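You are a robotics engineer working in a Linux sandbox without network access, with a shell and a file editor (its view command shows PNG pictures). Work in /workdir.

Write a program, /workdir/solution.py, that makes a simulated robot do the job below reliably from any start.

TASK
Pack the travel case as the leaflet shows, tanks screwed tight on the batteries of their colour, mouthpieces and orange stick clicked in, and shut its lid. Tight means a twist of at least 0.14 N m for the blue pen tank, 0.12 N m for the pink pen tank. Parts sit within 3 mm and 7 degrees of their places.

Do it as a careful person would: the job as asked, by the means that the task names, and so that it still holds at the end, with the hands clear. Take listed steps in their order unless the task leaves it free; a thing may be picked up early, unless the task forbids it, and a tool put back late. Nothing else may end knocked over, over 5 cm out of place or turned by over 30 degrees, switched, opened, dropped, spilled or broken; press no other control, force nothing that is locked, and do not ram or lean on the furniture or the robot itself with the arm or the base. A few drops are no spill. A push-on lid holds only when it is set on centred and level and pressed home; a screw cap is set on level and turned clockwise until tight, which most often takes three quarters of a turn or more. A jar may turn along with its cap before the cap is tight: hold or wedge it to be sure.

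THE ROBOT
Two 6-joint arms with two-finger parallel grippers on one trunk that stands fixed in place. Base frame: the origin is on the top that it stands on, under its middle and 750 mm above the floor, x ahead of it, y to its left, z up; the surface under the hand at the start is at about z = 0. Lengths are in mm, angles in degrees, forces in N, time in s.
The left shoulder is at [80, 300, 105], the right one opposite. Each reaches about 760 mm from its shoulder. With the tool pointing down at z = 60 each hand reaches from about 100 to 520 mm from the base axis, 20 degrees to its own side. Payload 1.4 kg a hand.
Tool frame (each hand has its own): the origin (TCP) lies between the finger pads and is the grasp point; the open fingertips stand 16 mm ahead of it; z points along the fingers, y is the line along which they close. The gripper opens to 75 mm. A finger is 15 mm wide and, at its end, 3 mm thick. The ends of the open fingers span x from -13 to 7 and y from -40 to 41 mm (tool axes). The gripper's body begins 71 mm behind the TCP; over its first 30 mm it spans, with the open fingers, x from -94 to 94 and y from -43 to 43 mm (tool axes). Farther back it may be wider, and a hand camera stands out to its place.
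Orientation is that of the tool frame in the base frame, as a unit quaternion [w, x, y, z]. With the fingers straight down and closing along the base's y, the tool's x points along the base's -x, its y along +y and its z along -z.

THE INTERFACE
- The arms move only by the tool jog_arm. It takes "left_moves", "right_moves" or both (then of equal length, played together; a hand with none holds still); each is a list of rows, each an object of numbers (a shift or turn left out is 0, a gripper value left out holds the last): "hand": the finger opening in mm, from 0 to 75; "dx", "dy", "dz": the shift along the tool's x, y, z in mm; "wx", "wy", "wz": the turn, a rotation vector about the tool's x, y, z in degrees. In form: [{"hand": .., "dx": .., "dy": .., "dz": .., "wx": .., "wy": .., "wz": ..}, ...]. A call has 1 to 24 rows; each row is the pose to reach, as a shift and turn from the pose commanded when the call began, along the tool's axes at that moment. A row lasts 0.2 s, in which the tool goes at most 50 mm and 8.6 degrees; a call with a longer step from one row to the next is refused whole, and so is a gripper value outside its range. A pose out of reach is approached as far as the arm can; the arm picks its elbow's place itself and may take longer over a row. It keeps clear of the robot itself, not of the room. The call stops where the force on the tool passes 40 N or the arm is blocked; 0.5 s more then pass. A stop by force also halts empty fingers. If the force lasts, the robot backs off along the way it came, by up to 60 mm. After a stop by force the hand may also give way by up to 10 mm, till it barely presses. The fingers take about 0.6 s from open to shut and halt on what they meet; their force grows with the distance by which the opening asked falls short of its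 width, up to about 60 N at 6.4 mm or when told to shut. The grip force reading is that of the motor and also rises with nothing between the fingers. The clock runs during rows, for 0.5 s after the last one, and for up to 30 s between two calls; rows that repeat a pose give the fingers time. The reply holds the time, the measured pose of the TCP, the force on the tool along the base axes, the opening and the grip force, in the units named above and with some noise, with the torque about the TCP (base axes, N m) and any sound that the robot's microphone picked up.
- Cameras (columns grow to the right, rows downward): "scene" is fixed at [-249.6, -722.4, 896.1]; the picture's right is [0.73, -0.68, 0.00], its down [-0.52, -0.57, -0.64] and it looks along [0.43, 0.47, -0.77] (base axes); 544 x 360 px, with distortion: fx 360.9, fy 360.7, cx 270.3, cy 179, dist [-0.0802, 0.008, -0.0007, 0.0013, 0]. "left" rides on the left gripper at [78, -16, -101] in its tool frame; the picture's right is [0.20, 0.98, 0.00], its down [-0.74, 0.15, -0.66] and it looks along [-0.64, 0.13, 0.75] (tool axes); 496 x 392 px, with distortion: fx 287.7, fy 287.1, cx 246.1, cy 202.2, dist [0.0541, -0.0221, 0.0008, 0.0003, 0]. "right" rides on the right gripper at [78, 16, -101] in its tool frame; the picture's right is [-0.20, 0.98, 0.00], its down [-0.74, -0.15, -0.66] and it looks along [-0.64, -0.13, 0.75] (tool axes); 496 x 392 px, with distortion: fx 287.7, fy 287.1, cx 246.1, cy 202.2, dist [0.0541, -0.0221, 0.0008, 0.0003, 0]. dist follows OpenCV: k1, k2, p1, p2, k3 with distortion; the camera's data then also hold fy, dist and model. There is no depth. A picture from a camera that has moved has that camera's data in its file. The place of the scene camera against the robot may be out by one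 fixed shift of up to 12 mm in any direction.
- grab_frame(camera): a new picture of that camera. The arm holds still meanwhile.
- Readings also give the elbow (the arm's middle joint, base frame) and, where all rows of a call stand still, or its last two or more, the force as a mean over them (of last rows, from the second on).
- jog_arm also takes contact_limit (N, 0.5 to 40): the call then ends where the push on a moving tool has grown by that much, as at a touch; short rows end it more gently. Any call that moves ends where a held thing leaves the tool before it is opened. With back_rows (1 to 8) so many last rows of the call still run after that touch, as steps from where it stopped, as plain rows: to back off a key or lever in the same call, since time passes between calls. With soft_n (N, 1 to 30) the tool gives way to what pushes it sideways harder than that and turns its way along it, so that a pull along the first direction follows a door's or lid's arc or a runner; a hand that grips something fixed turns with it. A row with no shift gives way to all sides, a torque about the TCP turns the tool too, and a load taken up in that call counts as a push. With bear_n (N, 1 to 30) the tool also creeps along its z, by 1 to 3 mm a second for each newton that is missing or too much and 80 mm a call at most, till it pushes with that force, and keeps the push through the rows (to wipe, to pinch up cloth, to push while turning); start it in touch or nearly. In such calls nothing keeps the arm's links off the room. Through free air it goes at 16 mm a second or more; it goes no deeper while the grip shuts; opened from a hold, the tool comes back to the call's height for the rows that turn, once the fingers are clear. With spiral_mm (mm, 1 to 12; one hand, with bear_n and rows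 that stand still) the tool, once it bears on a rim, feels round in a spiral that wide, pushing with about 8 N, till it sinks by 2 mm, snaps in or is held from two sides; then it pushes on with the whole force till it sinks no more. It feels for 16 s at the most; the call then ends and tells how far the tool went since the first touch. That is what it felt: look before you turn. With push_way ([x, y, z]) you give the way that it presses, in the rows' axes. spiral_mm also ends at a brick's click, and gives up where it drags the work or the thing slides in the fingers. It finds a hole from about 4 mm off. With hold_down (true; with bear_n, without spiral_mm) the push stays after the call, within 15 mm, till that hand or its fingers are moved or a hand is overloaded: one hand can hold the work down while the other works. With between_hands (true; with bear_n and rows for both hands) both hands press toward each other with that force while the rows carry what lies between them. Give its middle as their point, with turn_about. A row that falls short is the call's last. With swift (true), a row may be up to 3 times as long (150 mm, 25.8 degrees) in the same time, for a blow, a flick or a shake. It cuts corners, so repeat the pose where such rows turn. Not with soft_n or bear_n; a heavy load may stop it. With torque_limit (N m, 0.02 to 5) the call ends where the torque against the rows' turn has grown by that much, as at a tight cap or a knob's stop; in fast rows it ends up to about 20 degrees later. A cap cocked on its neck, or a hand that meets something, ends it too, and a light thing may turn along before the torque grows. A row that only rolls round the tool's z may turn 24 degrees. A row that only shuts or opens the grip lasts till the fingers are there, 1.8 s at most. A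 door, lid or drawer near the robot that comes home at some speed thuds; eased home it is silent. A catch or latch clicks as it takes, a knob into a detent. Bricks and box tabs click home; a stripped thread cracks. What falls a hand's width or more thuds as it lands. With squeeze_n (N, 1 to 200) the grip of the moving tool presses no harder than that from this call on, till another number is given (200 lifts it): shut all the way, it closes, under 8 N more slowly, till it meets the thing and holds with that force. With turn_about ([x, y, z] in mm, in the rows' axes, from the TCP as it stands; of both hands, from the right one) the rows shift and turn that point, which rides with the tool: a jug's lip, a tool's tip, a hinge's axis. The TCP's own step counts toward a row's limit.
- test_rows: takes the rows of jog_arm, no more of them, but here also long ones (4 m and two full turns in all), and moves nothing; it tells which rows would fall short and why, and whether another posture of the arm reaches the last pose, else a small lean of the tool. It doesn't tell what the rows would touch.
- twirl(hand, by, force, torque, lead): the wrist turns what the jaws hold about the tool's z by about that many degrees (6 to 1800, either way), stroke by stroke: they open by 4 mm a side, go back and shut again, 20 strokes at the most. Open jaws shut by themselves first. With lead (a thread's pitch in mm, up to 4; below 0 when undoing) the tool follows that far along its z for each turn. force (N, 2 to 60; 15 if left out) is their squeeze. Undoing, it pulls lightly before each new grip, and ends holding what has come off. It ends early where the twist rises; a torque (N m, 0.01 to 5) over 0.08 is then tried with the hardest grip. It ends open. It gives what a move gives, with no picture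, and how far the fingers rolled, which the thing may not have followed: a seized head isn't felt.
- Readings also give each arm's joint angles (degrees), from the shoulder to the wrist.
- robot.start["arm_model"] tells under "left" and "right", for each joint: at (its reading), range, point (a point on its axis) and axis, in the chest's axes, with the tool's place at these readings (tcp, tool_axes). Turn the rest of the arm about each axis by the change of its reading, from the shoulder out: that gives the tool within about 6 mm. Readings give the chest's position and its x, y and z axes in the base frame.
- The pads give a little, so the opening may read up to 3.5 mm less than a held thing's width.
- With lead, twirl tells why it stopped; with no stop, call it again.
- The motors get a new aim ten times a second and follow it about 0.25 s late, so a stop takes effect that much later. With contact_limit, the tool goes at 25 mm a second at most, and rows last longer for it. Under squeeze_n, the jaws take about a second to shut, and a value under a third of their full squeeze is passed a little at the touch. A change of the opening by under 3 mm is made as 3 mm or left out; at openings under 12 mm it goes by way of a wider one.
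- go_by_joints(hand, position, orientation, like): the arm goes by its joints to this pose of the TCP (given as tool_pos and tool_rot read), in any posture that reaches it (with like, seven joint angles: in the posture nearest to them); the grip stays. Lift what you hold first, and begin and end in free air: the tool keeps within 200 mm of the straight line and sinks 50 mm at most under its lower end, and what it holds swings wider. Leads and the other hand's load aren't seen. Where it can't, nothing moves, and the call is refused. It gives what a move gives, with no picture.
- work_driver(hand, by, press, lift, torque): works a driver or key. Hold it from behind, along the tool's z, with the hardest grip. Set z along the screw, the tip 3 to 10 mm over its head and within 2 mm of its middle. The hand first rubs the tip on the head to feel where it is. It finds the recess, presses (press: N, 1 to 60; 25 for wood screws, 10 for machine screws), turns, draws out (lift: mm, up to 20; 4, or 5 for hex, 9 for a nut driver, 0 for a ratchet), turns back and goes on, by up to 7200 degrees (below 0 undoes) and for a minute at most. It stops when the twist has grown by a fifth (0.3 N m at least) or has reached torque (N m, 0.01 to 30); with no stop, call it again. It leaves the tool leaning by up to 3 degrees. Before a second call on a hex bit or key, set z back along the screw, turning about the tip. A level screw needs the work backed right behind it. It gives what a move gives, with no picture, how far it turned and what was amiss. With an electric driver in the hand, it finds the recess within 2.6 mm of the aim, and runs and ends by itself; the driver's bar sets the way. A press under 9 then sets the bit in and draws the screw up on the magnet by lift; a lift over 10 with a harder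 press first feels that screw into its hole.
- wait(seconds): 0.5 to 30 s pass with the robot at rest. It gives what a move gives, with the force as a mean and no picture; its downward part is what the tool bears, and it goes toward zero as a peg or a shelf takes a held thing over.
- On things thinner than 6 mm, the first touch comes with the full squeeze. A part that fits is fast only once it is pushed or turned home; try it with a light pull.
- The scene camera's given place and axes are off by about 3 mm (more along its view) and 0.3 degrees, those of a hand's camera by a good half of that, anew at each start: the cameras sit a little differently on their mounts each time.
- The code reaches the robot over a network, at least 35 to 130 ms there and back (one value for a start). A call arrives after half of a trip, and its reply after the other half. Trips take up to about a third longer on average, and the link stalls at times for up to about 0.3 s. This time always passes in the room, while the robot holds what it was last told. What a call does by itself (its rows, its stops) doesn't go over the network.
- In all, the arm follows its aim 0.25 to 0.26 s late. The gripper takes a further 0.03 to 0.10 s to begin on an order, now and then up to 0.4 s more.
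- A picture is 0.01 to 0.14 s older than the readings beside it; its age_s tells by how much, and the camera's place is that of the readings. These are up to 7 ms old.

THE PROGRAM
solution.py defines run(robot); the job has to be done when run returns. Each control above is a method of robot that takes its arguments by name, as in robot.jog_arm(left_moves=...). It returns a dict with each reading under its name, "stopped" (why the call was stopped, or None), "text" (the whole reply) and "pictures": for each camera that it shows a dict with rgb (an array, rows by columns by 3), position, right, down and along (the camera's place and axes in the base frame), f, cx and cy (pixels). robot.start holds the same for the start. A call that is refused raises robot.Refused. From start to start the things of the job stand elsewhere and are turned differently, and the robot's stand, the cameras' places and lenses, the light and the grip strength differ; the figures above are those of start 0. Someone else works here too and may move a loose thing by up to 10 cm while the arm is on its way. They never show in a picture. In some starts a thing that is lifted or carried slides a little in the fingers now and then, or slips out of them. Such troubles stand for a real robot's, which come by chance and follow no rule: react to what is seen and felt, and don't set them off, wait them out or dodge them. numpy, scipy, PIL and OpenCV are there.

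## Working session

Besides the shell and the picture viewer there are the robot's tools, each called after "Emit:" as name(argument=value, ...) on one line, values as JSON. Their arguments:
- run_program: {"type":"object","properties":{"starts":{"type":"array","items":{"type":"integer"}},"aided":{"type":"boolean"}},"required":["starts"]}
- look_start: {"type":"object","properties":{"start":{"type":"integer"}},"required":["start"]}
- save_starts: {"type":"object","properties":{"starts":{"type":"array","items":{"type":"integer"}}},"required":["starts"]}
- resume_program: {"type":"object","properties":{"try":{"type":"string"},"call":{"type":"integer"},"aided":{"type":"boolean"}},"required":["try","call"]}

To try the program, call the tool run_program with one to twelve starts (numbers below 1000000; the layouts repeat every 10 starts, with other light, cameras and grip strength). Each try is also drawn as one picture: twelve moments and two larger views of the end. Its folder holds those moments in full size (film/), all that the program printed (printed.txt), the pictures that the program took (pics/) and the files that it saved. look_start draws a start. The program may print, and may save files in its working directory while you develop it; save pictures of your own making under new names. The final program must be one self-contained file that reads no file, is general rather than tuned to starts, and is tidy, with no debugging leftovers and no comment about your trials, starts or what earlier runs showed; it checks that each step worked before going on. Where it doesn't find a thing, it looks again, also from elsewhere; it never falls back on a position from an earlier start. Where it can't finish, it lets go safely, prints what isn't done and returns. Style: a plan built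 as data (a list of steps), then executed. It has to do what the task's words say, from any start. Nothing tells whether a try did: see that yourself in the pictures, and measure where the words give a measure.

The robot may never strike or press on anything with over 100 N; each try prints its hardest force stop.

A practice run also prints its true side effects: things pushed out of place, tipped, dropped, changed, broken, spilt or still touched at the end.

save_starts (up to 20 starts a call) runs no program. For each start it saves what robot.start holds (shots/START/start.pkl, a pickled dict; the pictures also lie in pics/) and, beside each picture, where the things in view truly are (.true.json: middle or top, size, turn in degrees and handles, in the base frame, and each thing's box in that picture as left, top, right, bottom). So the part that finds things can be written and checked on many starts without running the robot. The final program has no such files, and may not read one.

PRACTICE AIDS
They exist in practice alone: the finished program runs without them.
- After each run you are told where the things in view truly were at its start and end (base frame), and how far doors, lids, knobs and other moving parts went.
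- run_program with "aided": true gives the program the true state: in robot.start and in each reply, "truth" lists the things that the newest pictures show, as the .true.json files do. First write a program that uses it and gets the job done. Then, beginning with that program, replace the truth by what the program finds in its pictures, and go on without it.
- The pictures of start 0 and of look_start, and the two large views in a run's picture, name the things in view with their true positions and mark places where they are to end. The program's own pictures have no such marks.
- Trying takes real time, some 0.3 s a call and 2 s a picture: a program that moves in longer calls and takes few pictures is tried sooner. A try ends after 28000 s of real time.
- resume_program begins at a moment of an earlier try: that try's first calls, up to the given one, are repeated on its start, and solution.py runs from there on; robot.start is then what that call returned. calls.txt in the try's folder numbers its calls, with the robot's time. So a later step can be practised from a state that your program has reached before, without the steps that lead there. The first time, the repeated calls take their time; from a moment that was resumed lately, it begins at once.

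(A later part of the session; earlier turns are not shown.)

```bash
cd /workdir && cat src/b_vis.py src/e_search.py src/f_belief.py
```

```text
# ---------------------------------------------------------------- pictures and edge fitting

class Picture:
    """One picture with its lens, and the camera's pose as the robot reads it."""

    def __init__(self, data):
        self.rgb = np.asarray(data["rgb"], np.float32)
        self.height, self.width = self.rgb.shape[:2]
        self.f = vec(data["f"], data.get("fy", data["f"]))
        self.c = vec(data["cx"], data["cy"])
        self.dist = np.asarray(data.get("dist", np.zeros(5)), float)
        axes = np.array([data["right"], data["down"], data["along"]], float).T
        self.pose = frame(data["position"], Rotation.from_matrix(axes).as_matrix())
        self.smooth = cv2.GaussianBlur(self.rgb, (0, 0), 0.6)

    def pixels(self, pts):
        """Pixels of points in the camera's frame."""
        depth = np.maximum(pts[..., 2], 1.0)
        x, y = np.clip(pts[..., 0] / depth, -1.4, 1.4), np.clip(pts[..., 1] / depth, -1.4, 1.4)
        k1, k2, p1, p2, k3 = self.dist
        r2 = np.minimum(x * x + y * y, 1.6)
        k = 1 + r2 * (k1 + r2 * (k2 + r2 * k3))
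        return np.stack([x * k + 2 * p1 * x * y + p2 * (r2 + 2 * x * x),
                         y * k + p1 * (r2 + 2 * y * y) + 2 * p2 * x * y], -1) * self.f + self.c

    def rays(self, uv):
        K = np.array([[self.f[0], 0, self.c[0]], [0, self.f[1], self.c[1]], [0, 0, 1]])
        xy = cv2.undistortPoints(np.asarray(uv, float).reshape(-1, 1, 2), K, self.dist).reshape(-1, 2)
        return np.c_[xy, np.ones(len(xy))]

    def sample(self, uv, image=None):
        flat = uv.reshape(-1, 2).astype(np.float32)
        pad = -len(flat) % 1000
        flat = np.vstack([flat, np.zeros((pad, 2), np.float32)]).reshape(-1, 1000, 2)
        image = self.smooth if image is None else image
        out = cv2.remap(image, flat, None, cv2.INTER_LINEAR, borderMode=cv2.BORDER_REPLICATE)
        return out.reshape(-1, *image.shape[2:])[:uv.size // 2].reshape(uv.shape[:-1] + image.shape[2:])

    def frames(self, pts):
        """Which points of the camera's frame lie inside the picture."""
        uv = self.pixels(pts)
        return (pts[..., 2] > 20) & (uv > 3).all(-1) & (uv[..., 0] < self.width - 4) & (uv[..., 1] < self.height - 4)


def edges(points, along, outward, change):
    """Edge samples as rows: point, direction, the way out of the shape, and the colour's change on that way."""
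    points = np.atleast_2d(points)
    return np.hstack([points] + [np.broadcast_to(a, points.shape) for a in (along, outward, change)])


def straight_edge(a, b, outward, change, step=2.5, trim=1.0):
    a, b = np.asarray(a, float), np.asarray(b, float)
    length = np.linalg.norm(b - a)
    s = np.linspace(trim, length - trim, max(2, round(length / step)))
    return edges(a + np.outer(s, (b - a) / length), (b - a) / length, outward, change)


def round_edge(centre, radius, change, count=24):
    a = np.arange(count) * 2 * np.pi / count
    out = np.c_[np.cos(a), np.sin(a), 0 * a]
    return edges(np.asarray(centre) + radius * out, np.cross(Z, out), out, change)


def moved(T, E):
    R = T[:3, :3].T
    return np.hstack([apply(T, E[:, :3]), E[:, 3:6] @ R, E[:, 6:9] @ R, E[:, 9:]])


def edge_normals(pic, E):
    """Pixels of edge samples in the camera's frame, and their outward normals in the picture."""
    uv = pic.pixels(E[:, :3])
    t = pic.pixels(E[:, :3] + 0.1 * E[:, 3:6]) - uv
    n = np.c_[-t[:, 1], t[:, 0]] / (np.linalg.norm(t, axis=1, keepdims=True) + 1e-12)
    side = np.sum((pic.pixels(E[:, :3] + 0.1 * E[:, 6:9]) - uv) * n, 1)
    return uv, n * np.where(side < 0, -1.0, 1.0)[:, None]


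def edge_response(pic, uv, n, change, reach):
    """For each sample, how well the picture shows its change of colour at each half pixel along the normal."""
    s = np.arange(-reach - 1, reach + 1.01, 0.5)
    across, along = uv[:, None] + n[:, None] * s[None, :, None], n[:, None, ::-1] * vec(1, -1)
    colours = sum(pic.sample(across + k * along) for k in (-1.2, 0, 1.2)) / 3
    step = colours[:, 4:] - colours[:, :-4]
    size = np.linalg.norm(change, axis=1)
    known = size > 0
    way = change / np.maximum(size, 1e-9)[:, None]
    slope = np.where(known[:, None], np.einsum("nkc,nc->nk", step, way), np.linalg.norm(step, axis=2))
    light = np.maximum(colours[:, 4:], colours[:, :-4]).max(2) + 15
    return s[2:-2], slope, slope / light


def find_edges(pic, E, reach, least=0.04):
    """The picture's edge points that match edge samples given in the camera's frame."""
    uv, n = edge_normals(pic, E)
    s, slope, contrast = edge_response(pic, uv, n, E[:, 9:12], reach)
    peak = (slope[:, 1:-1] >= slope[:, :-2]) & (slope[:, 1:-1] > slope[:, 2:]) & (contrast[:, 1:-1] > least)
    merit = peak * np.sqrt(np.clip(contrast[:, 1:-1], 0, 0.5)) * np.exp(-0.5 * (s[1:-1] / (0.7 * reach)) ** 2)
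    k, rows = merit.argmax(1) + 1, np.arange(len(E))
    a, b, c = slope[rows, k - 1], slope[rows, k], slope[rows, k + 1]
    found = merit.max(1) > 0
    offset = s[k] + 0.25 * np.clip((a - c) / np.minimum(a - 2 * b + c, -1e-6), -1, 1)
    return uv + n * offset[:, None], n, found * np.clip(contrast[rows, k] / 0.25, 0, 1)


class Fit:
    """A body's pose in the camera's frame, what the picture tells of it (in the body's axes), and the share of edges met."""

    def __init__(self, pose, info, share, count):
        self.pose, self.info, self.share, self.count = pose, info, share, count


def fit_pose(pic, outline, start, prior_info, prior=None, reaches=(8, 5, 3, 2, 2)):
    """Move a body from start till its outline(pose) lies on the picture's edges, held near prior by prior_info."""
    pose, prior = start, start if prior is None else prior
    info, share, count = np.zeros((6, 6)), 0.0, 0
    nudges = [twist(0.01 * e) for e in np.eye(6)]
    for reach in reaches:
        E = outline(pose)
        if len(E) < 6:
            return Fit(pose, np.zeros((6, 6)), 0.0, 0)
        target, n, weight = find_edges(pic, moved(pose, E), reach)
        for scale in (0.5 * reach, 0.35 * reach, 0.25 * reach):
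            uv = pic.pixels(apply(pose, E[:, :3]))
            J = np.array([np.sum((pic.pixels(apply(pose @ D, E[:, :3])) - uv) * n, 1) / 0.01 for D in nudges]).T
            miss = np.sum((target - uv) * n, 1)
            w = weight / (1 + (miss / scale) ** 2) ** 2 / EDGE_NOISE ** 2
            info = J.T @ (J * w[:, None])
            pull = prior_info @ twist_of(inv(prior) @ pose)
            pose = pose @ twist(np.linalg.solve(info + prior_info, J.T @ (w * miss) - pull))
        met = (weight > 0) & (np.abs(miss) < 0.8)
        share, count = float(met.mean()), int(met.sum())
    return Fit(pose, info, share, count)


def sweep(pic, hidden, E, pose, mm, deg, count=3):
    """Poses, up to so far from pose in its own plane, at which the picture best bears the edges out."""
    E = E[::1 + len(E) // 250]
    _, n = edge_normals(pic, moved(pose, E))
    step = max(2.5 * np.median(apply(pose, E[:, :3])[:, 2]) / pic.f[0], mm / 14)
    grid = np.arange(-mm, mm + step / 2, step)
    moves = np.array([(x, y, yaw) for yaw in np.linspace(-deg, deg, 1 + 2 * round(deg / 2.5)) for x in grid for y in grid])
    poses = spin(Z, moves[:, 2])
    poses[:, :2, 3] = moves[:, :2]
    uv = pic.pixels(apply(pose @ poses, E[:, :3]))
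    soft = cv2.GaussianBlur(pic.rgb, (0, 0), 1.2)
    inner, outer = pic.sample(uv - 2 * n, soft), pic.sample(uv + 2 * n, soft)
    size = np.linalg.norm(E[:, 9:], axis=1)
    slope = np.where(size > 0, np.sum((outer - inner) * E[:, 9:], 2) / np.maximum(size, 1e-9), np.linalg.norm(outer - inner, axis=2))
    support = np.clip(slope / (np.maximum(inner, outer).max(2) + 15) / 0.15, 0, 1) * (pic.sample(uv, hidden) < 0.5)
    score, found = support.mean(1), []
    for _ in range(count):
        found.append(pose @ poses[score.argmax()])
        score[np.abs(moves[:, :2] - moves[score.argmax(), :2]).max(1) < 2.5 * step] = 0
    return found


def loose(*sigmas):
    return np.diag(1.0 / np.square(np.asarray(sigmas, float)))


EDGE_NOISE = 0.7


# ---------------------------------------------------------------- finding a body anywhere in a picture

GRID = 3.0


def likeness(pic):
    """For each colour's name, a picture of how like it each pixel is, from 0 to 1."""
    logs = np.log(pic.smooth + 10)
    small = cv2.resize(logs, None, fx=1 / 8, fy=1 / 8, interpolation=cv2.INTER_AREA)
    light = small.mean(2)
    cast = np.median((small - light[..., None])[light > np.percentile(light, 70)], 0)
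    white = cv2.GaussianBlur(cv2.dilate(light, np.ones((13, 13), np.uint8)), (0, 0), 4)
    dark = cv2.resize(white, (pic.width, pic.height)) - logs.mean(2)
    tint = logs - cast - logs.mean(2, keepdims=True)
    strength = np.linalg.norm(tint, axis=2)
    maps = {"black": (dark - 0.6) / 0.4 - 4 * np.maximum(strength - 0.15, 0), "white": (0.6 - dark) / 0.3,
            "foam": np.minimum((tint[..., 2] - tint[..., 0]) / 0.06, np.minimum((0.25 - strength) / 0.1, (1.1 - dark) / 0.3))}
    for name, hue in HUE.items():
        along = tint @ unit(hue)
        maps[name] = (along - 1.3 * np.sqrt(np.maximum(strength ** 2 - along ** 2, 0)) - 0.04) / 0.14
    return {name: np.clip(m, 0, 1).astype(np.float32) for name, m in maps.items()}


def search(pic, camera, hidden, spots, middle, half, count=3):
    """The places (score, x, y, yaw) near middle at which a body's coloured spots suit the picture best."""
    pad = int(max(np.linalg.norm(p[:2]) for p, _ in spots) / GRID) + 2
    xs, ys = (middle[k] + GRID * np.arange(-int(half[k] / GRID) - pad, int(half[k] / GRID) + pad) for k in range(2))
    ground = np.stack(np.meshgrid(xs, ys, [0.0], indexing="ij"), -1)[:, :, 0]
    maps, views, layers = likeness(pic), {}, []
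    for p, colour in spots:
        z = round(p[2] / 2) * 2
        if (z, colour) not in views:
            pts = apply(inv(camera), ground + z * Z)
            uv = pic.pixels(pts)
            seen = (pic.frames(pts) & (pic.sample(uv, hidden) < 0.5)).astype(np.float32)
            like = pic.sample(uv, maps[colour]) * seen
            if colour in HUE and colour != "lining":
                like = cv2.dilate(like, np.ones((2, 2), np.uint8)) - 1.5 * cv2.blur(like, (17, 17))
            elif colour == "black":
                like = like - 0.7 * cv2.blur(like, (21, 21))
            views[z, colour] = (np.maximum(like, 0) - 0.3) * seen
        layers.append(views[z, colour])
    n, m = len(xs) - 2 * pad, len(ys) - 2 * pad
    best, heading = np.full((n, m), -np.inf, np.float32), np.zeros((n, m))
    for yaw in range(0, 360, 2):
        score = np.zeros((n, m), np.float32)
        for layer, (i, j, _) in zip(layers, np.rint(apply(spin(Z, yaw), [p for p, _ in spots]) / GRID).astype(int) + pad):
            score += layer[i:i + n, j:j + m]
        heading[score > best] = yaw
        np.maximum(best, score, out=best)
    found = []
    for _ in range(count):
        i, j = np.unravel_index(best.argmax(), best.shape)
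        found.append((best[i, j] / len(spots), xs[i + pad], ys[j + pad], heading[i, j]))
        best[max(i - 8, 0):i + 9, max(j - 8, 0):j + 9] = -np.inf
    return found


# ---------------------------------------------------------------- where the hands and the bodies truly are

class Belief:
    """A Kalman filter over each arm's errors and the place (x, y, yaw) of each body on the table."""

    OFFSET, SAG, PLAY, FOOT, CAMERA = (slice(6 * k, 6 * k + 6) for k in range(5))
    PLAY_SIGMA = vec(0.12, 0.08, 0.08, 0.12, 0.15, 0.25)
    ARM_SIGMA = np.r_[2.5, 2.0, 2.0, 3.5, 2.5, 2.5, 0.01, 0.15, 0.25, 0.7, 1.0, 0.01, PLAY_SIGMA,
                      1.5, 1.5, 1.5, 0.3, 0.3, 0.3, 1.5, 1.5, 2.2, 0.15, 0.15, 0.15]
    FIT_FLOOR = np.diag(np.square([0.08, 0.08, 0.08, 0.06, 0.06, 0.06]))

    def __init__(self, bodies):
        self.slots = {hand: np.arange(30) + 30 * k for k, hand in enumerate(SIDE)}
        self.slots.update({body: np.arange(3) + 60 + 3 * k for k, body in enumerate(bodies)})
        self.x = np.zeros(60 + 3 * len(bodies))
        self.P = np.diag(np.square(np.r_[self.ARM_SIGMA, self.ARM_SIGMA, np.ones(3 * len(bodies))]))

    def of(self, key, x=None):
        return (self.x if x is None else x)[self.slots[key]]

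    def slack(self, hand, q, x=None):
        """True joint angles less those that are read."""
        e = self.of(hand, x)
        return e[self.OFFSET] + e[self.SAG] * weight_torques(hand, q) + e[self.PLAY]

    def links(self, hand, q, x=None):
        foot = twist(self.of(hand, x)[self.FOOT])
        return [foot @ T for T in links(hand, q + self.slack(hand, q, x))]

    def tool(self, hand, q, x=None):
        return self.links(hand, q, x)[-1]

    def mount(self, hand, x=None):
        return MOUNT[hand] @ twist(self.of(hand, x)[self.CAMERA])

    def body(self, body, x=None):
        px, py, yaw = self.of(body, x)
        return shift(px, py) @ spin(Z, yaw)

    def joints(self, hand, T):
        """The joint readings at which the tool truly is at T, or None."""
        true = inverse(hand, inv(twist(self.of(hand)[self.FOOT])) @ T)
        return None if true is None else true - self.slack(hand, true - self.slack(hand, true))

    def put(self, body, place, mm, deg):
        k = self.slots[body]
        self.x[k], self.P[k, :], self.P[:, k] = place, 0, 0
        self.doubt(body, mm, deg)

    def doubt(self, body, mm, deg):
        k = self.slots[body]
        self.P[k, k] += np.square([mm, mm, deg])

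    def stir(self, hand, travel):
        """A joint that moves takes up its play anew."""
        k, keep = self.slots[hand][self.PLAY], 0.3 + 0.65 * np.exp(-np.abs(travel) / 2)
        self.x[k] *= keep
        self.P[k, :] *= keep[:, None]
        self.P[:, k] *= keep
        self.P[k, k] += (1 - keep ** 2) * self.PLAY_SIGMA ** 2

    def expect(self, model, keys, floor=FIT_FLOOR, x=None):
        """The pose that model(x) gives, its slopes, and its covariance."""
        x = self.x if x is None else x
        pose, H = model(x), np.zeros((6, len(x)))
        for k in np.concatenate([self.slots[key] for key in keys]):
            H[:, k] = twist_of(inv(pose) @ model(x + 0.01 * np.eye(len(x))[k])) / 0.01
        return pose, H, H @ self.P @ H.T + floor

    def learn(self, model, keys, fit, floor=FIT_FLOOR):
        """Take in a fit that was made with what expect gave as its prior."""
        x = self.x
        for _ in range(3):
            pose, H, S = self.expect(model, keys, floor, x)
            gain = self.P @ H.T @ np.linalg.inv(S)
            miss = twist_of(inv(pose) @ fit.pose)
            x = self.x + gain @ (miss + H @ (x - self.x))
            if np.abs(miss).max() < 1:
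                break
        P = self.P - gain @ (S - np.linalg.inv(np.linalg.inv(S) + fit.info)) @ gain.T
        self.x, self.P = x, (P + P.T) / 2
```

```bash
cd /workdir && cat src/g_world.py src/h_arm.py
```

```text
# ---------------------------------------------------------------- the world as the program knows it

LINK_BALLS = [(1, [(0, 0, z) for z in range(0, 265, 44)], 42),
              (2, [(0, 0, 0), (-40, 0, 30)] + [(-60, 0, z) for z in range(65, 246, 45)], 38),
              (3, [(-15, 0, 35)], 36), (4, [(0, 0, 0), (-30, 0, 0), (-55, 0, 0), (0, 0, 40), (0, 0, 70)], 33),
              (6, [(x, y, -80) for x in (-70, -44, -18) for y in (-28, 0, 28)], 19)]
POLE = Solid([(x + r * a, r * b, z) for x, z, r in ((0, 0, 50), (0, 60, 45), (-260, 700, 45)) for a in (-1, 1) for b in (-1, 1)])


def hand_balls(hand, opening):
    """Balls (x, y, z, radius) that fill the fingers and the camera, in the tool's frame."""
    balls = [(85, -17 * SIDE[hand], -111, 20)] + [(x, -0.2 * x * SIDE[hand], -112, 12) for x in (5, 30, 55)]
    for z, back, radius in ((14.3, -5.8, 2), (9, -10, 2.3), (2, -16, 3), (-7, -23, 3.8), (-19, -33, 6), (-36, -45, 9.5), (-56, -66, 14)):
        for x in np.linspace(6 - radius, back, 2 + int(-back // 18)):
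            balls += [(x, s * (opening / 2 + radius), z, radius) for s in (-1, 1)]
    return np.array(balls, float)


def filling(shape):
    """Balls that fill a part."""
    if isinstance(shape, Round):
        return np.array([(0, 0, z, max(r0, r1)) for z0, z1, r0, r1, _ in shape.sections
                         for z in np.linspace(z0, z1, 2 + int((z1 - z0) / 9))])
    return np.array([(x, 0, z, y) for hx, y, z0, z1, _, _ in shape.boxes for x in (y - hx, hx - y)
                     for z in np.linspace(z0, z1, 4)])


class View:
    """A hand camera's picture, and the arm's joints and opening at that time."""

    def __init__(self, hand, pic, q, opening):
        self.hand, self.pic, self.q, self.opening = hand, pic, q, opening


class World:
    def __init__(self, start):
        self.things = catalogue()
        self.bodies = [thing for thing in self.things.values() if thing.parent is None]
        self.belief = Belief(self.bodies)
        self.q, self.read, self.opening, self.force = {}, {}, {}, {}
        self.note(start)

    def note(self, reply):
        for hand in SIDE:
            w, x, y, z = reply[f"{hand}_tool_rot"]
            self.read[hand] = frame(reply[f"{hand}_tool_pos"], Rotation.from_quat([x, y, z, w]).as_matrix())
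            q = inverse(hand, self.read[hand])
            if hand in self.q and np.abs(q - self.q[hand]).max() > 0.3:
                self.belief.stir(hand, q - self.q[hand])
            self.q[hand], self.opening[hand] = q, reply[f"{hand}_gripper_width"]
            self.force[hand] = vec(*reply[f"{hand}_force"])

    def pose(self, thing):
        if isinstance(thing, str):
            return self.belief.tool(thing, self.q[thing])
        return self.belief.body(thing) if thing.parent is None else self.pose(thing.parent) @ thing.local

    def family(self, thing):
        """A thing or a hand's load, with all that rides on it, as (thing, pose in the first one's frame)."""
        found = [] if isinstance(thing, str) else [(thing, np.eye(4))]
        for child in self.things.values():
            if child.parent == thing:
                found += [(rider, child.local @ T) for rider, T in self.family(child)]
        return found

    def solids(self, parents, without=()):
        return [solid.at(self.pose(parent) @ T) for parent in parents for thing, T in self.family(parent)
                if thing not in without for solid in thing.shape.solids]

    def balls(self, hand, q, opening, loaded=True):
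        """Centres, for each row of joint readings, and radii of balls that fill an arm and its load."""
        L = self.belief.links(hand, np.atleast_2d(q))
        ends = [hand_balls(hand, opening)]
        for thing, T in self.family(hand) if loaded else []:
            ends.append(filling(thing.shape))
            ends[-1][:, :3] = apply(T, ends[-1][:, :3])
        ends = np.vstack(ends)
        centres = [apply(L[k], pts) for k, pts, _ in LINK_BALLS] + [apply(L[6], ends[:, :3])]
        return np.concatenate(centres, 1), np.concatenate([[r] * len(pts) for _, pts, r in LINK_BALLS] + [ends[:, 3]])

    def robot_mask(self, pic, camera):
        """Where the arms stand in the scene camera's picture."""
        mask = np.zeros((pic.height, pic.width), np.float32)
        for hand in SIDE:
            centres, radii = self.balls(hand, self.q[hand], self.opening[hand])
            for p, r in zip(apply(inv(camera), centres[0]), radii):
                if p[2] > 50:
                    cv2.circle(mask, np.rint(pic.pixels(p)).astype(int).tolist(), int((r + 6) * pic.f[0] / p[2]), 1, -1)
        return mask

    def spots(self, body):
        return [(apply(T, p), colour) for thing, T in self.family(body) for p, colour in thing.shape.spots]

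    # ------------------------------------------------------------ seeing

    def camera(self, view, x=None):
        return self.belief.tool(view.hand, view.q, x) @ self.belief.mount(view.hand, x)

    def hand_solids(self, view):
        return [solid.at(inv(self.belief.mount(view.hand))) for solid in finger_solids(view.opening) + [RAIL]]

    def hand_mask(self, view):
        mask = np.zeros((view.pic.height, view.pic.width), np.float32)
        load = [solid.at(inv(self.camera(view))) for solid in self.solids([view.hand])]
        for solid in self.hand_solids(view) + load:
            cv2.fillConvexPoly(mask, cv2.convexHull(np.rint(view.pic.pixels(solid.corners)).astype(np.int32)), 1)
        return cv2.dilate(mask, np.ones((13, 13), np.uint8))

    def outline(self, view, members):
        """A function that gives the edges of a group of things that the camera can see, for a pose of the group."""
        things = [thing for thing, _ in members]
        fingers = self.hand_solids(view)
        mate = OTHER[view.hand]
        others = self.solids(self.bodies + list(SIDE), things) + [solid.at(self.pose(mate)) for solid in finger_solids(self.opening[mate])]
        others = [solid.at(inv(self.camera(view))) for solid in others]
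        own = [[solid.at(T) for solid in thing.shape.solids] for thing, T in members]

        def visible(pose):
            eye, found = inv(pose)[:3, 3], []
            for i, (thing, T) in enumerate(members):
                E = moved(T, thing.shape.outline(apply(inv(T), eye)))
                E = E[view.pic.frames(apply(pose, E[:, :3]))]
                found.append(unhidden(E, eye, sum(own[:i] + own[i + 1:], []), 0.8))
            E = unhidden(moved(pose, np.vstack(found)), np.zeros(3), others, 0.8)
            for solid in fingers:
                E = E[~solid.hides(1.6 * E[:, :3], np.zeros(3), 2.0)]
            return moved(inv(pose), E)
        return visible

    def fit_fingers(self, view):
        """Learn where the camera sits on the hand from the outline of the empty fingers."""
        def model(x):
            return inv(self.belief.mount(view.hand, x))
        start, _, S = self.belief.expect(model, [view.hand])
        E = finger_edges(view.opening, MOUNT[view.hand][:3, 3])
        E = E[view.pic.frames(apply(start, E[:, :3]))]
        fit = fit_pose(view.pic, lambda _: E, start, np.linalg.inv(S), reaches=(12, 9, 6, 4, 3, 2, 2))
        if fit.share > 0.6:
            self.belief.learn(model, [view.hand], fit)
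        return fit

    def fit_body(self, view, body, guesses=(), around=0.0):
        """Fit a body, with all that stands on it: from where it is believed to be, around there, and from guesses (x, y, yaw)."""
        def model(x):
            return inv(self.camera(view, x)) @ self.belief.body(body, x)
        prior, _, S = self.belief.expect(model, [view.hand, body])
        visible = self.outline(view, self.family(body))
        starts = [inv(self.camera(view)) @ shift(x, y) @ spin(Z, yaw) for x, y, yaw in guesses]
        around = min(max(around, 3 * math.sqrt(S[0, 0] + S[1, 1])), 35)
        if around > 5 and len(visible(prior)) > 10:
            starts += sweep(view.pic, self.hand_mask(view), visible(prior), prior, around, min(around / 5, 5))
        fits = [fit_pose(view.pic, visible, prior, np.linalg.inv(S), prior, (5, 4, 3, 2, 2))]
        fits += [fit_pose(view.pic, visible, start, np.linalg.inv(S), prior, (8, 8, 6, 5, 4, 3, 2, 2)) for start in starts]
        fit = max(fits, key=lambda f: f.share * f.count)
        miss = twist_of(inv(prior) @ fit.pose)
        fit.surprise = math.sqrt(miss @ np.linalg.solve(S, miss))
        fit.take = lambda: self.belief.learn(model, [view.hand, body], fit)
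        return fit

    def fit_offered(self, view, part):
        """Fit what the other hand holds, and so learn how the two hands stand to each other."""
        def model(x):
            return inv(self.camera(view, x)) @ self.belief.tool(part.parent, self.q[part.parent], x) @ part.local
        floor = np.diag(np.square([0.8, 0.8, 0.8, 0.7, 0.7, 0.7]))
        prior, _, S = self.belief.expect(model, list(SIDE), floor)
        visible = self.outline(view, self.family(part))
        plane = frame(apply(prior, 40 * Z))
        starts = sweep(view.pic, self.hand_mask(view), moved(inv(plane) @ prior, visible(prior)), plane, 22, 2.5)
        fits = [fit_pose(view.pic, visible, start, np.linalg.inv(S), prior, (6, 6, 5, 4, 3, 2, 2))
                for start in [prior] + [start @ inv(plane) @ prior for start in starts]]
        fit = max(fits, key=lambda f: f.share * f.count)
        fit.miss = twist_of(inv(prior) @ fit.pose)
        fit.take = lambda: self.belief.learn(model, list(SIDE), fit, floor)
        return fit

    def fit_part(self, view, part, mm, deg, reaches=(6, 4, 3, 2, 2), whole=True):
        """Fit a part, loose on its parent by so many mm and degrees along its own axes."""
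        seat = inv(self.camera(view)) @ self.pose(part.parent)
        members = self.family(part) if whole else [(part, np.eye(4))]
        fit = fit_pose(view.pic, self.outline(view, members), seat @ part.local, loose(*mm, *deg), reaches=reaches)
        fit.local = inv(seat) @ fit.pose
        return fit

    # ------------------------------------------------------------ keeping clear

    def floor(self, pts):
        """Away from the things of the job the table's load is unknown, so the arms stay the higher the farther out."""
        away = np.full(pts.shape[:-1], np.inf)
        for body in self.bodies:
            local = apply(inv(self.pose(body)), pts)[..., :2] - body.shape.ground[0]
            away = np.minimum(away, np.linalg.norm(np.maximum(np.abs(local) - body.shape.ground[1], 0), axis=-1))
        return np.clip(1.5 * (away - 70), 0, 235)

    def clearance(self, hand, opening, without=(), loaded=True, partner=True):
        """A function that gives, for rows of joint readings, the arm's least distance to anything."""
        solids = self.solids(self.bodies, without) + [POLE]
        planes = np.vstack([solid.planes for solid in solids]).astype(np.float32)
        cuts = np.cumsum([0] + [len(solid.planes) for solid in solids[:-1]])
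        other = OTHER[hand]
        mate, mate_radii = self.balls(other, self.q[other], self.opening[other])
        upper, outer = len(LINK_BALLS[0][1]), sum(len(pts) for _, pts, _ in LINK_BALLS[:3])
        foot = apply(shift(60, 300 * SIDE[hand]), [(0, y, z) for y, z in ((-65, -35), (65, -35), (0, 10), (0, 55))])

        def apart(a, ra, b, rb):
            return (np.linalg.norm(a[:, :, None] - b[:, None], axis=3) - ra[:, None] - rb).min((1, 2))

        def least(q):
            centres, radii = self.balls(hand, q, opening, loaded)
            free, r = centres[:, upper:].astype(np.float32), radii[upper:]
            gaps = np.maximum.reduceat(free @ planes[:, :3].T + planes[:, 3], cuts, axis=2).min(2)
            gaps = (np.minimum(gaps, free[..., 2] - self.floor(free)) - r).min(1)
            trunk = np.concatenate([centres[:, :upper], np.broadcast_to(foot, (len(centres), 4, 3))], 1)
            gaps = np.minimum(gaps, apart(centres[:, outer:], radii[outer:], trunk, np.r_[radii[:upper], [48] * 4]))
            return np.minimum(gaps, apart(centres, radii, mate, mate_radii) - 4) if partner else gaps
        return least


def route(start, goal, clearance, margin):
    """Corner points of a free way between two sets of joint readings, or None."""
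    ends = np.array([start, goal])
    allowed = clearance(ends) - 1.5

    def free(a, b):
        way = np.linspace(a, b, 2 + int(np.abs((b - a) * JOINT_REACH).sum() / 16))
        gone = np.linalg.norm((way[:, None] - ends) * JOINT_REACH, axis=2)
        need = np.minimum(margin, (allowed + 0.12 * gone).min(1))
        return all((clearance(way[k::4]) >= need[k::4]).all() for k in range(min(4, len(way))))

    def length(path):
        return np.linalg.norm(np.diff(path, axis=0) * JOINT_REACH, axis=1).sum()

    def branch(tree, k):
        return [] if k is None else branch(tree, tree[k][1]) + [tree[k][0]]

    if free(start, goal):
        return [start, goal]
    rng, trees, paths = np.random.default_rng(0), [[(start, None)], [(goal, None)]], []
    for attempt in range(1200):
        spread = 6 + min(attempt / 6, 45)
        q = start + (goal - start) * rng.uniform() if attempt % 3 else ends[rng.integers(2)]
        q = np.clip(q + rng.normal(size=6) * spread * vec(0.6, 1, 1, 1, 0.5, 1), JOINT_LOW + 4, JOINT_HIGH - 4)
        if clearance(q)[0] < margin / 2:
            continue
        joined = []
        for tree in trees:
            k = int(np.argmin([length([node, q]) for node, _ in tree]))
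            if free(tree[k][0], q):
                tree.append((q, k))
                joined.append(branch(tree, len(tree) - 1))
        if len(joined) == 2:
            paths.append(joined[0] + joined[1][-2::-1])
        if len(paths) >= 3:
            break
    for path in paths:
        k = 1
        while k < len(path) - 1:
            if free(path[k - 1], path[k + 1]):
                del path[k]
            else:
                k += 1
    return min(paths, key=length, default=None)


# ---------------------------------------------------------------- moving an arm

class Trouble(Exception):
    """A step didn't go as it should."""


DEAD_BAND = vec(0.16, 0.32, 0.17, 0.26, 0.30, 0.18)


def lead(step):
    """By how much the joints have to be told more than a step, to overcome their friction."""
    more = 0 * step
    for _ in range(8):
        more = DEAD_BAND * np.tanh((step + more) / 0.5)
    return more


class Arm:
    """One arm. Poses given to it are true poses of its tool in the base frame.

    The robot takes rows from its commanded pose, which it doesn't tell; aim is the estimate of that pose.
    """

    def __init__(self, robot, world, hand):
        self.robot, self.world, self.hand = robot, world, hand
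        self.forget_aim()

    @property
    def pose(self):
        return self.world.pose(self.hand)

    @property
    def q(self):
        return self.world.q[self.hand]

    @property
    def opening(self):
        return self.world.opening[self.hand]

    def joints(self, T):
        return self.world.belief.joints(self.hand, T)

    def reachable(self, T):
        q = self.joints(T)
        if joint_room(q) < 0:
            raise Trouble(f"the {self.hand} hand can't reach {np.round(T[:3, 3])}")
        return q

    def forget_aim(self):
        self.aim, self.aim_doubt = self.world.read[self.hand], 6.0

    def learn_aim(self, expected, travelled):
        """After a free move, put part of what the arm missed its mark by down to the estimate of the aim."""
        doubt = self.aim_doubt + 0.05 + (travelled / 200) ** 2 * (1 + self.aim_doubt)
        gain = doubt / (doubt + 1)
        self.aim = self.aim @ twist(gain * twist_of(inv(forward(self.hand, expected)) @ self.world.read[self.hand]))
        self.aim_doubt = gain

    def call(self, control, **arguments):
        reply = getattr(self.robot, control)(**arguments)
        self.world.note(reply)
        return reply

    def play(self, aims, opening=None, **options):
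        """Send commanded poses as rows; gives the last reply."""
        for k in range(0, len(aims), 24):
            rows = [dict(zip(("dx", "dy", "dz", "wx", "wy", "wz"), twist_of(inv(self.aim) @ T).round(4).tolist()))
                    for T in aims[k:k + 24]]
            if opening is not None:
                rows = [dict(row, hand=float(opening)) for row in rows]
            reply = self.call("jog_arm", **{f"{self.hand}_moves": rows}, **options)
            self.aim = aims[k:k + 24][-1]
            if reply["stopped"] or any("reach" in key for key in reply):
                self.forget_aim()
                break
        return reply

    def follow(self, poses, free=True, **options):
        """Go through poses, one a row; free says that nothing is expected to hold the arm back."""
        start, path = self.pose[:3, 3], np.array([self.reachable(T) for T in poses])
        aims = list(forward(self.hand, path + lead(path - np.vstack([[self.q] * 4, path])[:len(path)])))
        gap = twist_of(inv(self.aim) @ aims[0])
        more = int(max(np.linalg.norm(gap[:3]) / 45, np.linalg.norm(gap[3:]) / 8))
        reply = self.play([blend(self.aim, aims[0], (k + 1) / (more + 1)) for k in range(more)] + aims, **options)
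        if free and not reply["stopped"]:
            self.learn_aim(path[-1], np.linalg.norm(self.pose[:3, 3] - start))
        return reply

    def slide(self, T, step=12.0, **options):
        """Go straight to T."""
        here = self.pose
        way = twist_of(inv(here) @ T)
        count = max(1, math.ceil(np.linalg.norm(way[:3]) / step), math.ceil(np.linalg.norm(way[3:]) / 5))
        return self.follow([blend(here, T, (k + 1) / count) for k in range(count)], **options)

    def travel(self, T, opening=None):
        """Go to T by a way that is clear of everything."""
        self.travel_joints(self.reachable(T), opening)

    def travel_joints(self, goal, opening=None, margin=18.0):
        path = route(self.q, goal, self.world.clearance(self.hand, max(self.opening, opening or 0)), margin)
        if path is None:
            raise Trouble(f"no free way for the {self.hand} hand")
        aims, start = [], self.pose[:3, 3]
        corners = [inverse(self.hand, self.aim)] + path[1:-1] + [goal + lead(goal - path[-2])]
        for a, b in zip(corners, corners[1:]):
            way = forward(self.hand, np.linspace(a, b, 41))
            steps = np.array([twist_of(inv(A) @ B) for A, B in zip(way, way[1:])])
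            rows = 40 * max(np.linalg.norm(steps[:, :3], axis=1).max() / 38, np.linalg.norm(steps[:, 3:], axis=1).max() / 7.5)
            share = np.r_[0.4, np.ones(math.ceil(rows)), 0.5, 0.2].cumsum()
            aims += list(forward(self.hand, a + np.outer(share / share[-1], b - a)))
        reply = self.play(aims, opening)
        if reply["stopped"] or np.linalg.norm((self.world.read[self.hand] - aims[-1])[:3, 3]) > 15:
            self.forget_aim()
            raise Trouble(f"the {self.hand} hand was held up on its way: {reply['stopped']}")
        self.learn_aim(goal, np.linalg.norm(self.pose[:3, 3] - start))

    def settle(self, T, tip=(0, 0, 0), across=0.5, along=1.0, tries=5):
        """Go on till a point of the tool is where it is at T; gives what is left, across the tool and along it."""
        for attempt in range(tries + 1):
            miss = apply(T, tip) - apply(self.pose, tip)
            lean = np.linalg.norm(twist_of(inv(self.pose) @ T)[3:])
            left = np.linalg.norm(miss @ T[:3, :2]), miss @ T[:3, 2]
            if attempt == tries or (left[0] < across and abs(left[1]) < along and lean < 1.0):
                return left
            self.slide(T if lean > 0.6 else frame(miss) @ self.pose, 6)

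    def ease(self):
        """Stop pushing on whatever the tool bears on."""
        for _ in range(2):
            self.slide(self.pose, free=False)

    def grip(self, opening, force=200.0):
        """Set the fingers; gives the opening that they come to."""
        self.play([self.aim], opening, squeeze_n=force)
        for _ in range(4):
            before = self.opening
            self.play([self.aim])
            if abs(self.opening - before) < 0.3:
                break
        return self.opening

    def look(self):
        pic = Picture(self.robot.grab_frame(camera=self.hand)["pictures"][self.hand])
        return View(self.hand, pic, self.q, self.opening)

    def best(self, ways, opening, without=(), loaded=True, least=1.5, partner=False, checked=None):
        """Of (cost, poses) pairs, the poses that are all in reach and clear, with the most room for the least cost."""
        clearance, ranked = self.world.clearance(self.hand, opening, without, loaded, partner), []
        for cost, poses in ways:
            joints = [self.joints(T) for T in poses]
            room = min(joint_room(q) for q in joints)
            if room > 2:
                gaps = clearance(np.array(joints[:checked]))
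                if gaps.min() > least:
                    ranked.append((np.minimum(gaps, 20).mean() + min(gaps.min(), 8) + 0.5 * min(room, 15) - cost, poses))
        return max(ranked, key=lambda entry: entry[0])[1] if ranked else None

    def roll(self, T):
        """About how far the wrist is rolled with the tool pointing down at T."""
        return wrap(yaw_of(T) - self.heading(T[:3, 3]) - 180)

    def heading(self, p):
        return math.degrees(math.atan2(p[1] - 300 * SIDE[self.hand], p[0] - 60))

    def distance(self, p):
        return math.hypot(p[0] - 60, p[1] - 300 * SIDE[self.hand])
```

```bash
cd /workdir && cat src/i_find.py src/j_hands.py src/x_bot.py exp/e9.py
```

```text
# ---------------------------------------------------------------- finding the case and the holders

class Cell:
    """The robot and what it knows of its table."""

    def __init__(self, robot):
        self.robot, self.world = robot, World(robot.start)
        self.things = self.world.things
        self.arms = {hand: Arm(robot, self.world, hand) for hand in SIDE}

    def nearest(self, p):
        return min(self.arms.values(), key=lambda arm: arm.distance(p))

    def lift_blind(self, arm):
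        """Rise and draw in from where the hand stands, over whatever may be on the table."""
        here = arm.pose[:3, 3]
        heading = arm.heading(here)
        inward = min(0.0, 300 - arm.distance(here)) * vec(math.cos(math.radians(heading)), math.sin(math.radians(heading)), 0)
        for share, z, pitch in ((0, 175, 10), (0.5, 240, 25), (1, 320, 45)):
            T = pointing((here + share * inward) * vec(1, 1, 0) + max(z, here[2]) * Z, heading, pitch)
            if joint_room(arm.joints(T)) > 0:
                arm.slide(T, 30)

    def swing(self, arm, heading):
        goal = np.r_[-SIDE[arm.hand] * heading, arm.q[1:]]
        way = np.linspace(inverse(arm.hand, arm.aim), goal, 2 + int(abs(goal[0] - arm.q[0]) / 5))
        arm.play(list(forward(arm.hand, way[1:])))

    def scene_guesses(self, shots):
        """Likely places of each body, from scene pictures patched together where the arms hide them."""
        data, hidden = shots[-1]
        rgb = np.asarray(data["rgb"], np.float32)
        for older, mask in shots[-2::-1]:
            both = (mask + hidden) == 0
            gain = np.median(rgb[both], 0) / np.median(np.asarray(older["rgb"])[both], 0)
            rgb = np.where((hidden > mask)[..., None], older["rgb"] * gain, rgb)
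            hidden = np.minimum(hidden, mask)
        pic = Picture(dict(data, rgb=rgb))
        return {body: search(pic, pic.pose, hidden, self.world.spots(body), (230, 0), (300, 800)) for body in self.world.bodies}

    def scene_shot(self, data=None):
        data = data or self.robot.grab_frame(camera="scene")["pictures"]["scene"]
        pic = Picture(data)
        return data, self.world.robot_mask(pic, pic.pose)

    def overlook(self, arm, T, half, distance, margin, roll=None, seed=0):
        """Take a picture of a level patch (pose T, half sizes) from about that distance, keeping a margin to everything."""
        rng, belief = np.random.default_rng(seed), self.world.belief
        q = rng.uniform((-50, -55, 60, 20, 50, -105), (50, 60, 160, 84, 130, 105), (30000, 6))
        q[:, 0] -= SIDE[arm.hand] * arm.heading(T[:3, 3])
        q = q[(np.abs(q[:, 1:4].sum(1) - 155) < 40) & (q[:, 0] > -130) & (q[:, 0] < 150)]
        cameras = belief.tool(arm.hand, q) @ belief.mount(arm.hand)
        patch = apply(T, [(a * half[0], b * half[1], 20) for a in (-1, -0.35, 0.35, 1) for b in (-1, -0.35, 0.35, 1)])
        sights = patch - cameras[:, None, :3, 3]
        far = np.linalg.norm(sights, axis=2)
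        u, v, w = np.moveaxis(sights @ cameras[:, :3, :3], 2, 0)
        shown = (np.abs(u) < 0.75 * w) & (v > -0.62 * w) & (v < (-0.15 + 0.35 * (np.abs(u) < 0.25 * w)) * w)
        merit = shown.mean(1) - 0.8 * np.abs(np.log(far.mean(1) / distance)) - 0.8 * (sights[..., 2] / far).mean(1)
        if roll is not None:
            merit -= np.abs(q[:, 5] - roll) / 120 + np.abs(q[:, 1:4].sum(1) - 180) / 80 + np.abs(q[:, 4] - 90) / 150
        q = q[np.argsort(-merit)[:400]]
        opening = arm.opening if self.world.family(arm.hand) else 75
        q = q[self.world.clearance(arm.hand, opening)(q) > margin]
        if not len(q):
            raise Trouble(f"the {arm.hand} camera can't get over {np.round(T[:3, 3])}")
        arm.travel_joints(q[0], opening if opening == 75 else None, margin)
        return arm.look()

    def sight(self, view, body, span=130):
        """Pin a body down in a picture: where it is believed to be, or else anywhere near; tells whether it worked."""
        world, belief = self.world, self.world.belief
        fit = world.fit_body(view, body)
        if not (fit.share > 0.42 and fit.count > 40 and fit.surprise < 6):
            before = belief.x.copy(), belief.P.copy()
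            belief.put(body, belief.of(body), 60, 30)
            camera, spots = world.camera(view), world.spots(body)
            guesses = search(view.pic, camera, world.hand_mask(view), spots, belief.of(body), (span, span))
            fit = world.fit_body(view, body, [guess[1:] for guess in guesses])
            trace("wide", body.name, fit.share, fit.count, fit.surprise)
            if not (fit.share > 0.42 and fit.count > 60 and fit.surprise < 6):
                belief.x, belief.P = before
                return False
        fit.take()
        trace("sight", body.name, fit.share, fit.count, fit.surprise, belief.of(body))
        return True

    def survey(self):
        world = self.world
        shots = [self.scene_shot(self.robot.start["pictures"]["scene"])]
        for arm in self.arms.values():
            self.lift_blind(arm)
        for heading in (50, -5):
            for arm in self.arms.values():
                self.swing(arm, heading * SIDE[arm.hand])
            shots.append(self.scene_shot())
        guesses = self.scene_guesses(shots)
        for body in world.bodies:
            trace("guess", body.name, guesses[body][0], guesses[body][1][0])
            world.belief.put(body, guesses[body][0][1:], 12, 3)
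        for body in world.bodies:
            p = world.pose(body)[:3, 3]
            for arm in sorted(self.arms.values(), key=lambda arm: arm.distance(p)):
                if arm is self.nearest(p) or arm.distance(p) < 480:
                    for distance, margin, roll in ((300, 50, None), (220, 35, 60), (220, 25, -60)):
                        view = self.overlook(arm, world.pose(body), (90, 65), distance, margin, roll)
                        f = world.fit_fingers(view)
                        trace("fingers", arm.hand, f.share, f.count, world.belief.of(arm.hand)[24:27])
                        if not self.sight(view, body):
                            raise Trouble(f"{body.name} not seen")
                    self.park(arm)

    def park(self, arm):
        heading = 15 * SIDE[arm.hand]
        arm.travel(pointing(vec(60, 300 * SIDE[arm.hand], 290) + apply(spin(Z, heading), 210 * X), heading, 40))


# ---------------------------------------------------------------- taking and setting parts

FINGERTIP = 16.3
ALL_ROUND = range(0, 360, 10)


def from_above(height, yaws=ALL_ROUND, lean=0.0):
    """Tool poses in a standing part's frame, with the fingertips down to that height on it."""
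    return [shift(z=height) @ spin(Z, yaw) @ spin(Y, 180 - lean) @ shift(z=-FINGERTIP) for yaw in yaws]


def from_the_side(station, past, yaws=ALL_ROUND, way=1):
    """Tool poses in a part's frame, across its axis and with the fingertips so far past it; x runs that way along it."""
    return [shift(z=station) @ spin(Z, yaw) @ spin(Y, -90 * way) @ shift(z=past - FINGERTIP) for yaw in yaws]


def raised(T, mm):
    return shift(z=mm) @ T


def between_pads(local, shape):
    """A part's pose in the tool's frame, once the pads have squared it up between them."""
    axis = local[:3, 2]
    if isinstance(shape, Round):
        face = unit(Y - axis[1] * axis)
    else:
        face = max((sign * local[:3, k] for k in (0, 1) for sign in (-1, 1)), key=lambda v: v[1])
    pivot = local[:3, 3] + axis * ((10 * Z - local[:3, 3]) @ axis)
    return frame(pivot * vec(1, 0, 1), turn(np.degrees(np.cross(face, Y)))) @ frame(-pivot) @ local


class Hands(Cell):
    def body_of(self, thing):
        while isinstance(thing.parent, Thing):
            thing = thing.parent
        return thing

    def see(self, arm, body):
        view = arm.look()
        if not self.sight(view, body):
            raise Trouble(f"the {body.name} isn't where it was")
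        return view

    def see_part(self, arm, part):
        """Look at a part that stands or lies somewhere, and note how it does so."""
        view = self.see(arm, self.body_of(part))
        fit = self.world.fit_part(view, part, *part.play, reaches=(10, 8, 6, 4, 3, 2, 2))
        trace("part", part.name, fit.share, fit.count, twist_of(inv(part.local) @ fit.local))
        part.seen = fit.local
        return fit

    def see_load(self, view, part):
        fit = self.world.fit_part(view, part, (0.7, 0.7, 0.5), (1.5, 1.5, 1.5))
        trace("load", part.name, fit.share, fit.count, twist_of(inv(part.local) @ fit.local), fit.local[:3, 3], fit.local[:3, 2] * 57.3)
        return fit

    def attach(self, part, parent):
        part.local = inv(self.world.pose(parent)) @ self.world.pose(part)
        part.parent = parent

    def take(self, arm, part, grips, width, force, lift, later=lambda grip: []):
        world, body = self.world, self.body_of(part)
        opening, here = width + 18, world.pose(part)
        ways = [(0.02 * abs(arm.roll(here @ G)) - hover, [here @ G, raised(here @ G, max(hover, lift))] + later(G))
                for G in grips for hover in (28, 18)]
        poses = arm.best(ways, opening, [thing for thing, _ in world.family(part)], checked=2)
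        if poses is None:
            raise Trouble(f"no room to take the {part.name}")
        grip = inv(here) @ poses[0]
        arm.travel(poses[1], opening)
        self.see_part(arm, part)
        arm.slide(world.pose(part) @ grip, 8)
        fit = self.see_part(arm, part)
        trace("settled", arm.settle(world.pose(part) @ grip, across=0.6))
        got = arm.grip(0, force)
        world.belief.doubt(body, 0.3, 0.2)
        self.see(arm, body)
        self.attach(part, arm.hand)
        trace("grip", got, part.local[:3, 3], part.local[:3, 2] * 57.3)
        part.local = between_pads(part.local, part.shape)
        world.belief.doubt(body, 0.3, 0.2)
        arm.slide(raised(arm.pose, lift), 5)
        return self.see_load(arm.look(), part)

    def insert(self, arm, part, base, entry, depth, yaws=ALL_ROUND, spare_turn=0, hover=12):
        """Bring a held part's lower end into a hole whose mouth is at entry on base, and so deep."""
        world, body = self.world, self.body_of(base)

        def goal(gap, yaw):
            return world.pose(base) @ entry @ shift(z=gap) @ spin(Z, yaw) @ inv(part.local)

        def sunk():
            p = (inv(world.pose(base) @ entry) @ world.pose(part))[:3, 3]
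            trace("sunk", p, world.force[arm.hand])
            return -p[2]

        ways = [(0.02 * abs(arm.roll(goal(0, yaw - spare_turn / 2))),
                 [goal(hover, yaw)] + [goal(-depth, yaw - turned) for turned in range(0, spare_turn + 1, 30)]) for yaw in yaws]
        poses = arm.best(ways, arm.opening + 8, [] if base is body else [base], loaded=False)
        if poses is None:
            raise Trouble(f"no room to set the {part.name}")
        yaw = yaw_of(inv(world.pose(base) @ entry) @ poses[0] @ part.local)
        arm.travel(goal(hover, yaw))
        self.see_load(self.see(arm, body), part)
        for attempt in range(4):
            arm.slide(goal(3, yaw), 6)
            self.see(arm, body)
            trace("ready", arm.settle(goal(2.5, yaw), part.local[:3, 3], across=0.4))
            arm.slide(goal(-min(depth, 4) - 2, yaw), 2, free=False)
            if attempt >= 2:
                arm.play([arm.aim] * 3, bear_n=5, spiral_mm=2 * attempt - 1)
            self.see(arm, body)
            if sunk() > min(depth / 2, 2):
                break
        else:
            raise Trouble(f"the {part.name} doesn't go in")
        if depth > 4:
            arm.slide(goal(-depth - 1, yaw), 3, free=False)
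            sunk()

    def click(self, arm, way, most=30.0):
        """Push the load that way till it snaps home; tells whether it did."""
        start, heard = arm.aim, False
        for depth in np.arange(3, most + 12, 3):
            reply = arm.play([frame(depth * way) @ start] * 2)
            heard = "snap" in str(reply.get("heard"))
            trace("push", depth, self.world.force[arm.hand], arm.pose[:3, 3])
            if heard or reply["stopped"] or -self.world.force[arm.hand] @ way > most:
                break
        arm.ease()
        return heard

    def let_go(self, arm, part, parent, local, wider=10, rise=25):
        arm.ease()
        arm.grip(arm.opening + wider)
        part.parent, part.local = parent, local
        arm.slide(raised(arm.pose, rise), 8)

    def meet(self, giver, taker, part, grips, rolls):
        """Hold a part out and bring the other hand's open fingers round it."""
        world, s = self.world, SIDE[giver.hand]
        clear = {arm: world.clearance(arm.hand, 40, partner=False) for arm in (giver, taker)}
        ranked = []
        for x in (260, 300, 340):
            for y in (-40, 0, 40):
                for z in (250, 290, 330):
                    for pitch in (45, 60):
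                        for roll in rolls[0]:
                            T = pointing((x, s * y, z), -50 * s, pitch, roll) @ shift(z=-60)
                            giving = [giver.joints(T @ spin(Z, more)) for more in rolls[1]]
                            taking = [[taker.joints(T @ part.local @ G @ shift(z=-back)) for back in (0, 45)] for G in grips]
                            k = int(np.argmax([min(map(joint_room, pair)) for pair in taking]))
                            room = min(map(joint_room, giving + taking[k]))
                            if room > 5:
                                gap = min(clear[giver](np.array(giving)).min(), clear[taker](np.array(taking[k])).min())
                                ranked.append((min(room, 15) + min(gap, 40), gap, T, grips[k]))
        _, gap, T, grip = max(ranked, key=lambda entry: entry[0], default=(0, 0, None, None))
        trace("meet", gap, len(ranked))
        if gap < 20:
            raise Trouble("no room for the hands to meet")
        giver.travel(T)
        self.see_load(giver.look(), part)
        taker.travel(world.pose(part) @ grip @ shift(z=-45), 60)
        for back in (45, 22, 0):
            taker.settle(world.pose(part) @ grip @ shift(z=-back), across=2, along=2)
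            fit = world.fit_offered(taker.look(), part)
            trace("offered", fit.share, fit.count, fit.miss)
            if fit.share < 0.4:
                raise Trouble(f"the {part.name} isn't seen in the other hand")
            fit.take()
        trace("settled", taker.settle(world.pose(part) @ grip, across=0.7))

import pickle, time
np.set_printoptions(precision=2,suppress=True,linewidth=170)
def rdpose(r,h):
    q=r[h+'_tool_rot']; return frame(r[h+'_tool_pos'],Rotation.from_quat([q[1],q[2],q[3],q[0]]).as_matrix())
def rdq(r,h): return np.delete(np.array(r[h+'_joint angles']),2)
TRACE=[]; REC=[None]
def _fmt(a):
    if isinstance(a,(float,np.floating)): return '%.2f'%a
    if isinstance(a,(tuple,list,np.ndarray)): return '['+' '.join(_fmt(b) for b in a)+']'
    return str(a)
def trace(*a):
    TRACE.append('%d '%(len(REC[0].log) if REC[0] else 0)+' '.join(_fmt(b) for b in a))
def snapshot(w):
    return dict(x=w.belief.x.copy(),P=w.belief.P.astype(np.float32),q=dict(w.q),opening=dict(w.opening),
                things={n:(getattr(t.parent,'name',t.parent),None if t.local is None else t.local.copy()) for n,t in w.things.items()})
class Rec:
    def __init__(s,robot): s.r=robot; s.start=robot.start; s.log=[]; s.world=None; s.Refused=getattr(robot,'Refused',ValueError); REC[0]=s
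    def __getattr__(s,name):
        def f(**k):
            r=getattr(s.r,name)(**k)
            s.log.append([name,k,r,snapshot(s.world) if name=='grab_frame' and s.world else None])
            odd=[(a,v) for a,v in r.items() if not a.startswith(('left_','right_','left j','right j','chest','clock','text','pictures','truth','taken','stop'+'s so','stopped in')) and v]
            if odd: trace('   !',name,odd)
            return r
        return f
    def save(s):
        pickle.dump((s.start,s.log),open('log.pkl','wb')); open('trace.txt','w').write('\n'.join(TRACE)+'\n')
def run(robot):
    rec=Rec(robot)
    try: experiment(rec)
    except Exception:
        import traceback; trace(traceback.format_exc()); print(' | '.join(l.strip() for l in TRACE[-1].split('\n') if l.strip().startswith('File')).replace('File "solution.py", ','')[-200:],TRACE[-1].strip().split('\n')[-1])
    finally: rec.save()

def experiment(robot):
    c=Hands(robot); robot.world=w=c.world; T=c.things
    c.survey()
    A=c.nearest(w.pose(T['refill holder'])[:3,3]); B=c.arms[OTHER[A.hand]]; case=T['case']; stand=T['pen parts holder']
    p=T['blue tank']; bat=T['blue battery']
    c.take(B,p,from_above(21),14,40,20); c.insert(B,p,bat,shift(z=74),2.7,spare_turn=150)
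    P=w.pose(bat)@shift(z=68); y0=yaw_of(inv(P)@w.pose(p))
    for a in (0,50,100):
        r=B.follow([P@spin(Z,y0-a-b)@inv(p.local) for b in np.linspace(7,50,7)],free=False); trace('turn',a,(inv(w.pose(bat))@w.pose(p))[:3,3],w.force[B.hand],r[B.hand+'_wrist_torque'])
    B.ease(); c.see(B,stand); trace((inv(w.pose(bat))@w.pose(p))[:3,3])
    bat.parent,bat.local=B.hand,p.local@shift(z=-71.3); p.parent,p.local=bat,shift(z=71.3)
    B.slide(raised(B.pose,20),5); f=c.see_load(B.look(),bat)
    if f.share>.5: bat.local=f.local
    c.meet(B,A,bat,from_the_side(45,5.8),((0,),(-100,-50,0,50,100)))
    A.grip(0); trace('A grip',A.opening,w.force[A.hand],w.force[B.hand]); f=w.fit_offered(A.look(),bat); trace('offered',f.share,f.miss); f.take()
    G=inv(w.pose(bat))@B.pose; c.attach(bat,A.hand); bat.local=between_pads(bat.local,bat.shape)
    G=frame((0,0,G[2,3]),spin(Z,yaw_of(G))[:3,:3]@spin(Y,180)[:3,:3]@spin(Z,180)[:3,:3])
    P=w.pose(bat); base=P@G; trace('check',twist_of(inv(B.pose)@base))
    def tq(r):
        a=P[:3,2]; return [np.dot(r[h+'_wrist_torque'],a) for h in (B.hand,A.hand)]
    for k,S in enumerate((12,12,12,12,12,18,25,35,60)):
        B.grip(26); B.follow([base@spin(Z,a) for a in np.linspace(100 if k else 0,-100,27)[1:]]); v=B.look(); f=w.fit_offered(v,bat); trace('seen',f.share,f.miss); A.look()
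        B.grip(0,S); out=[]
        for a in (-60,-20,20,60,100):
            B.follow([base@spin(Z,a-b) for b in (33,26,19,12,6,0)],free=False); r=B.play([B.aim]*2); out.append(tq(r))
        trace('stroke',S,r[B.hand+'_finger_force'],'B',[o[0] for o in out],'A',[o[1] for o in out],w.force[A.hand],w.force[B.hand])
    B.grip(30); B.slide(B.pose@shift(z=-50)); c.see_load(A.look(),bat)
```

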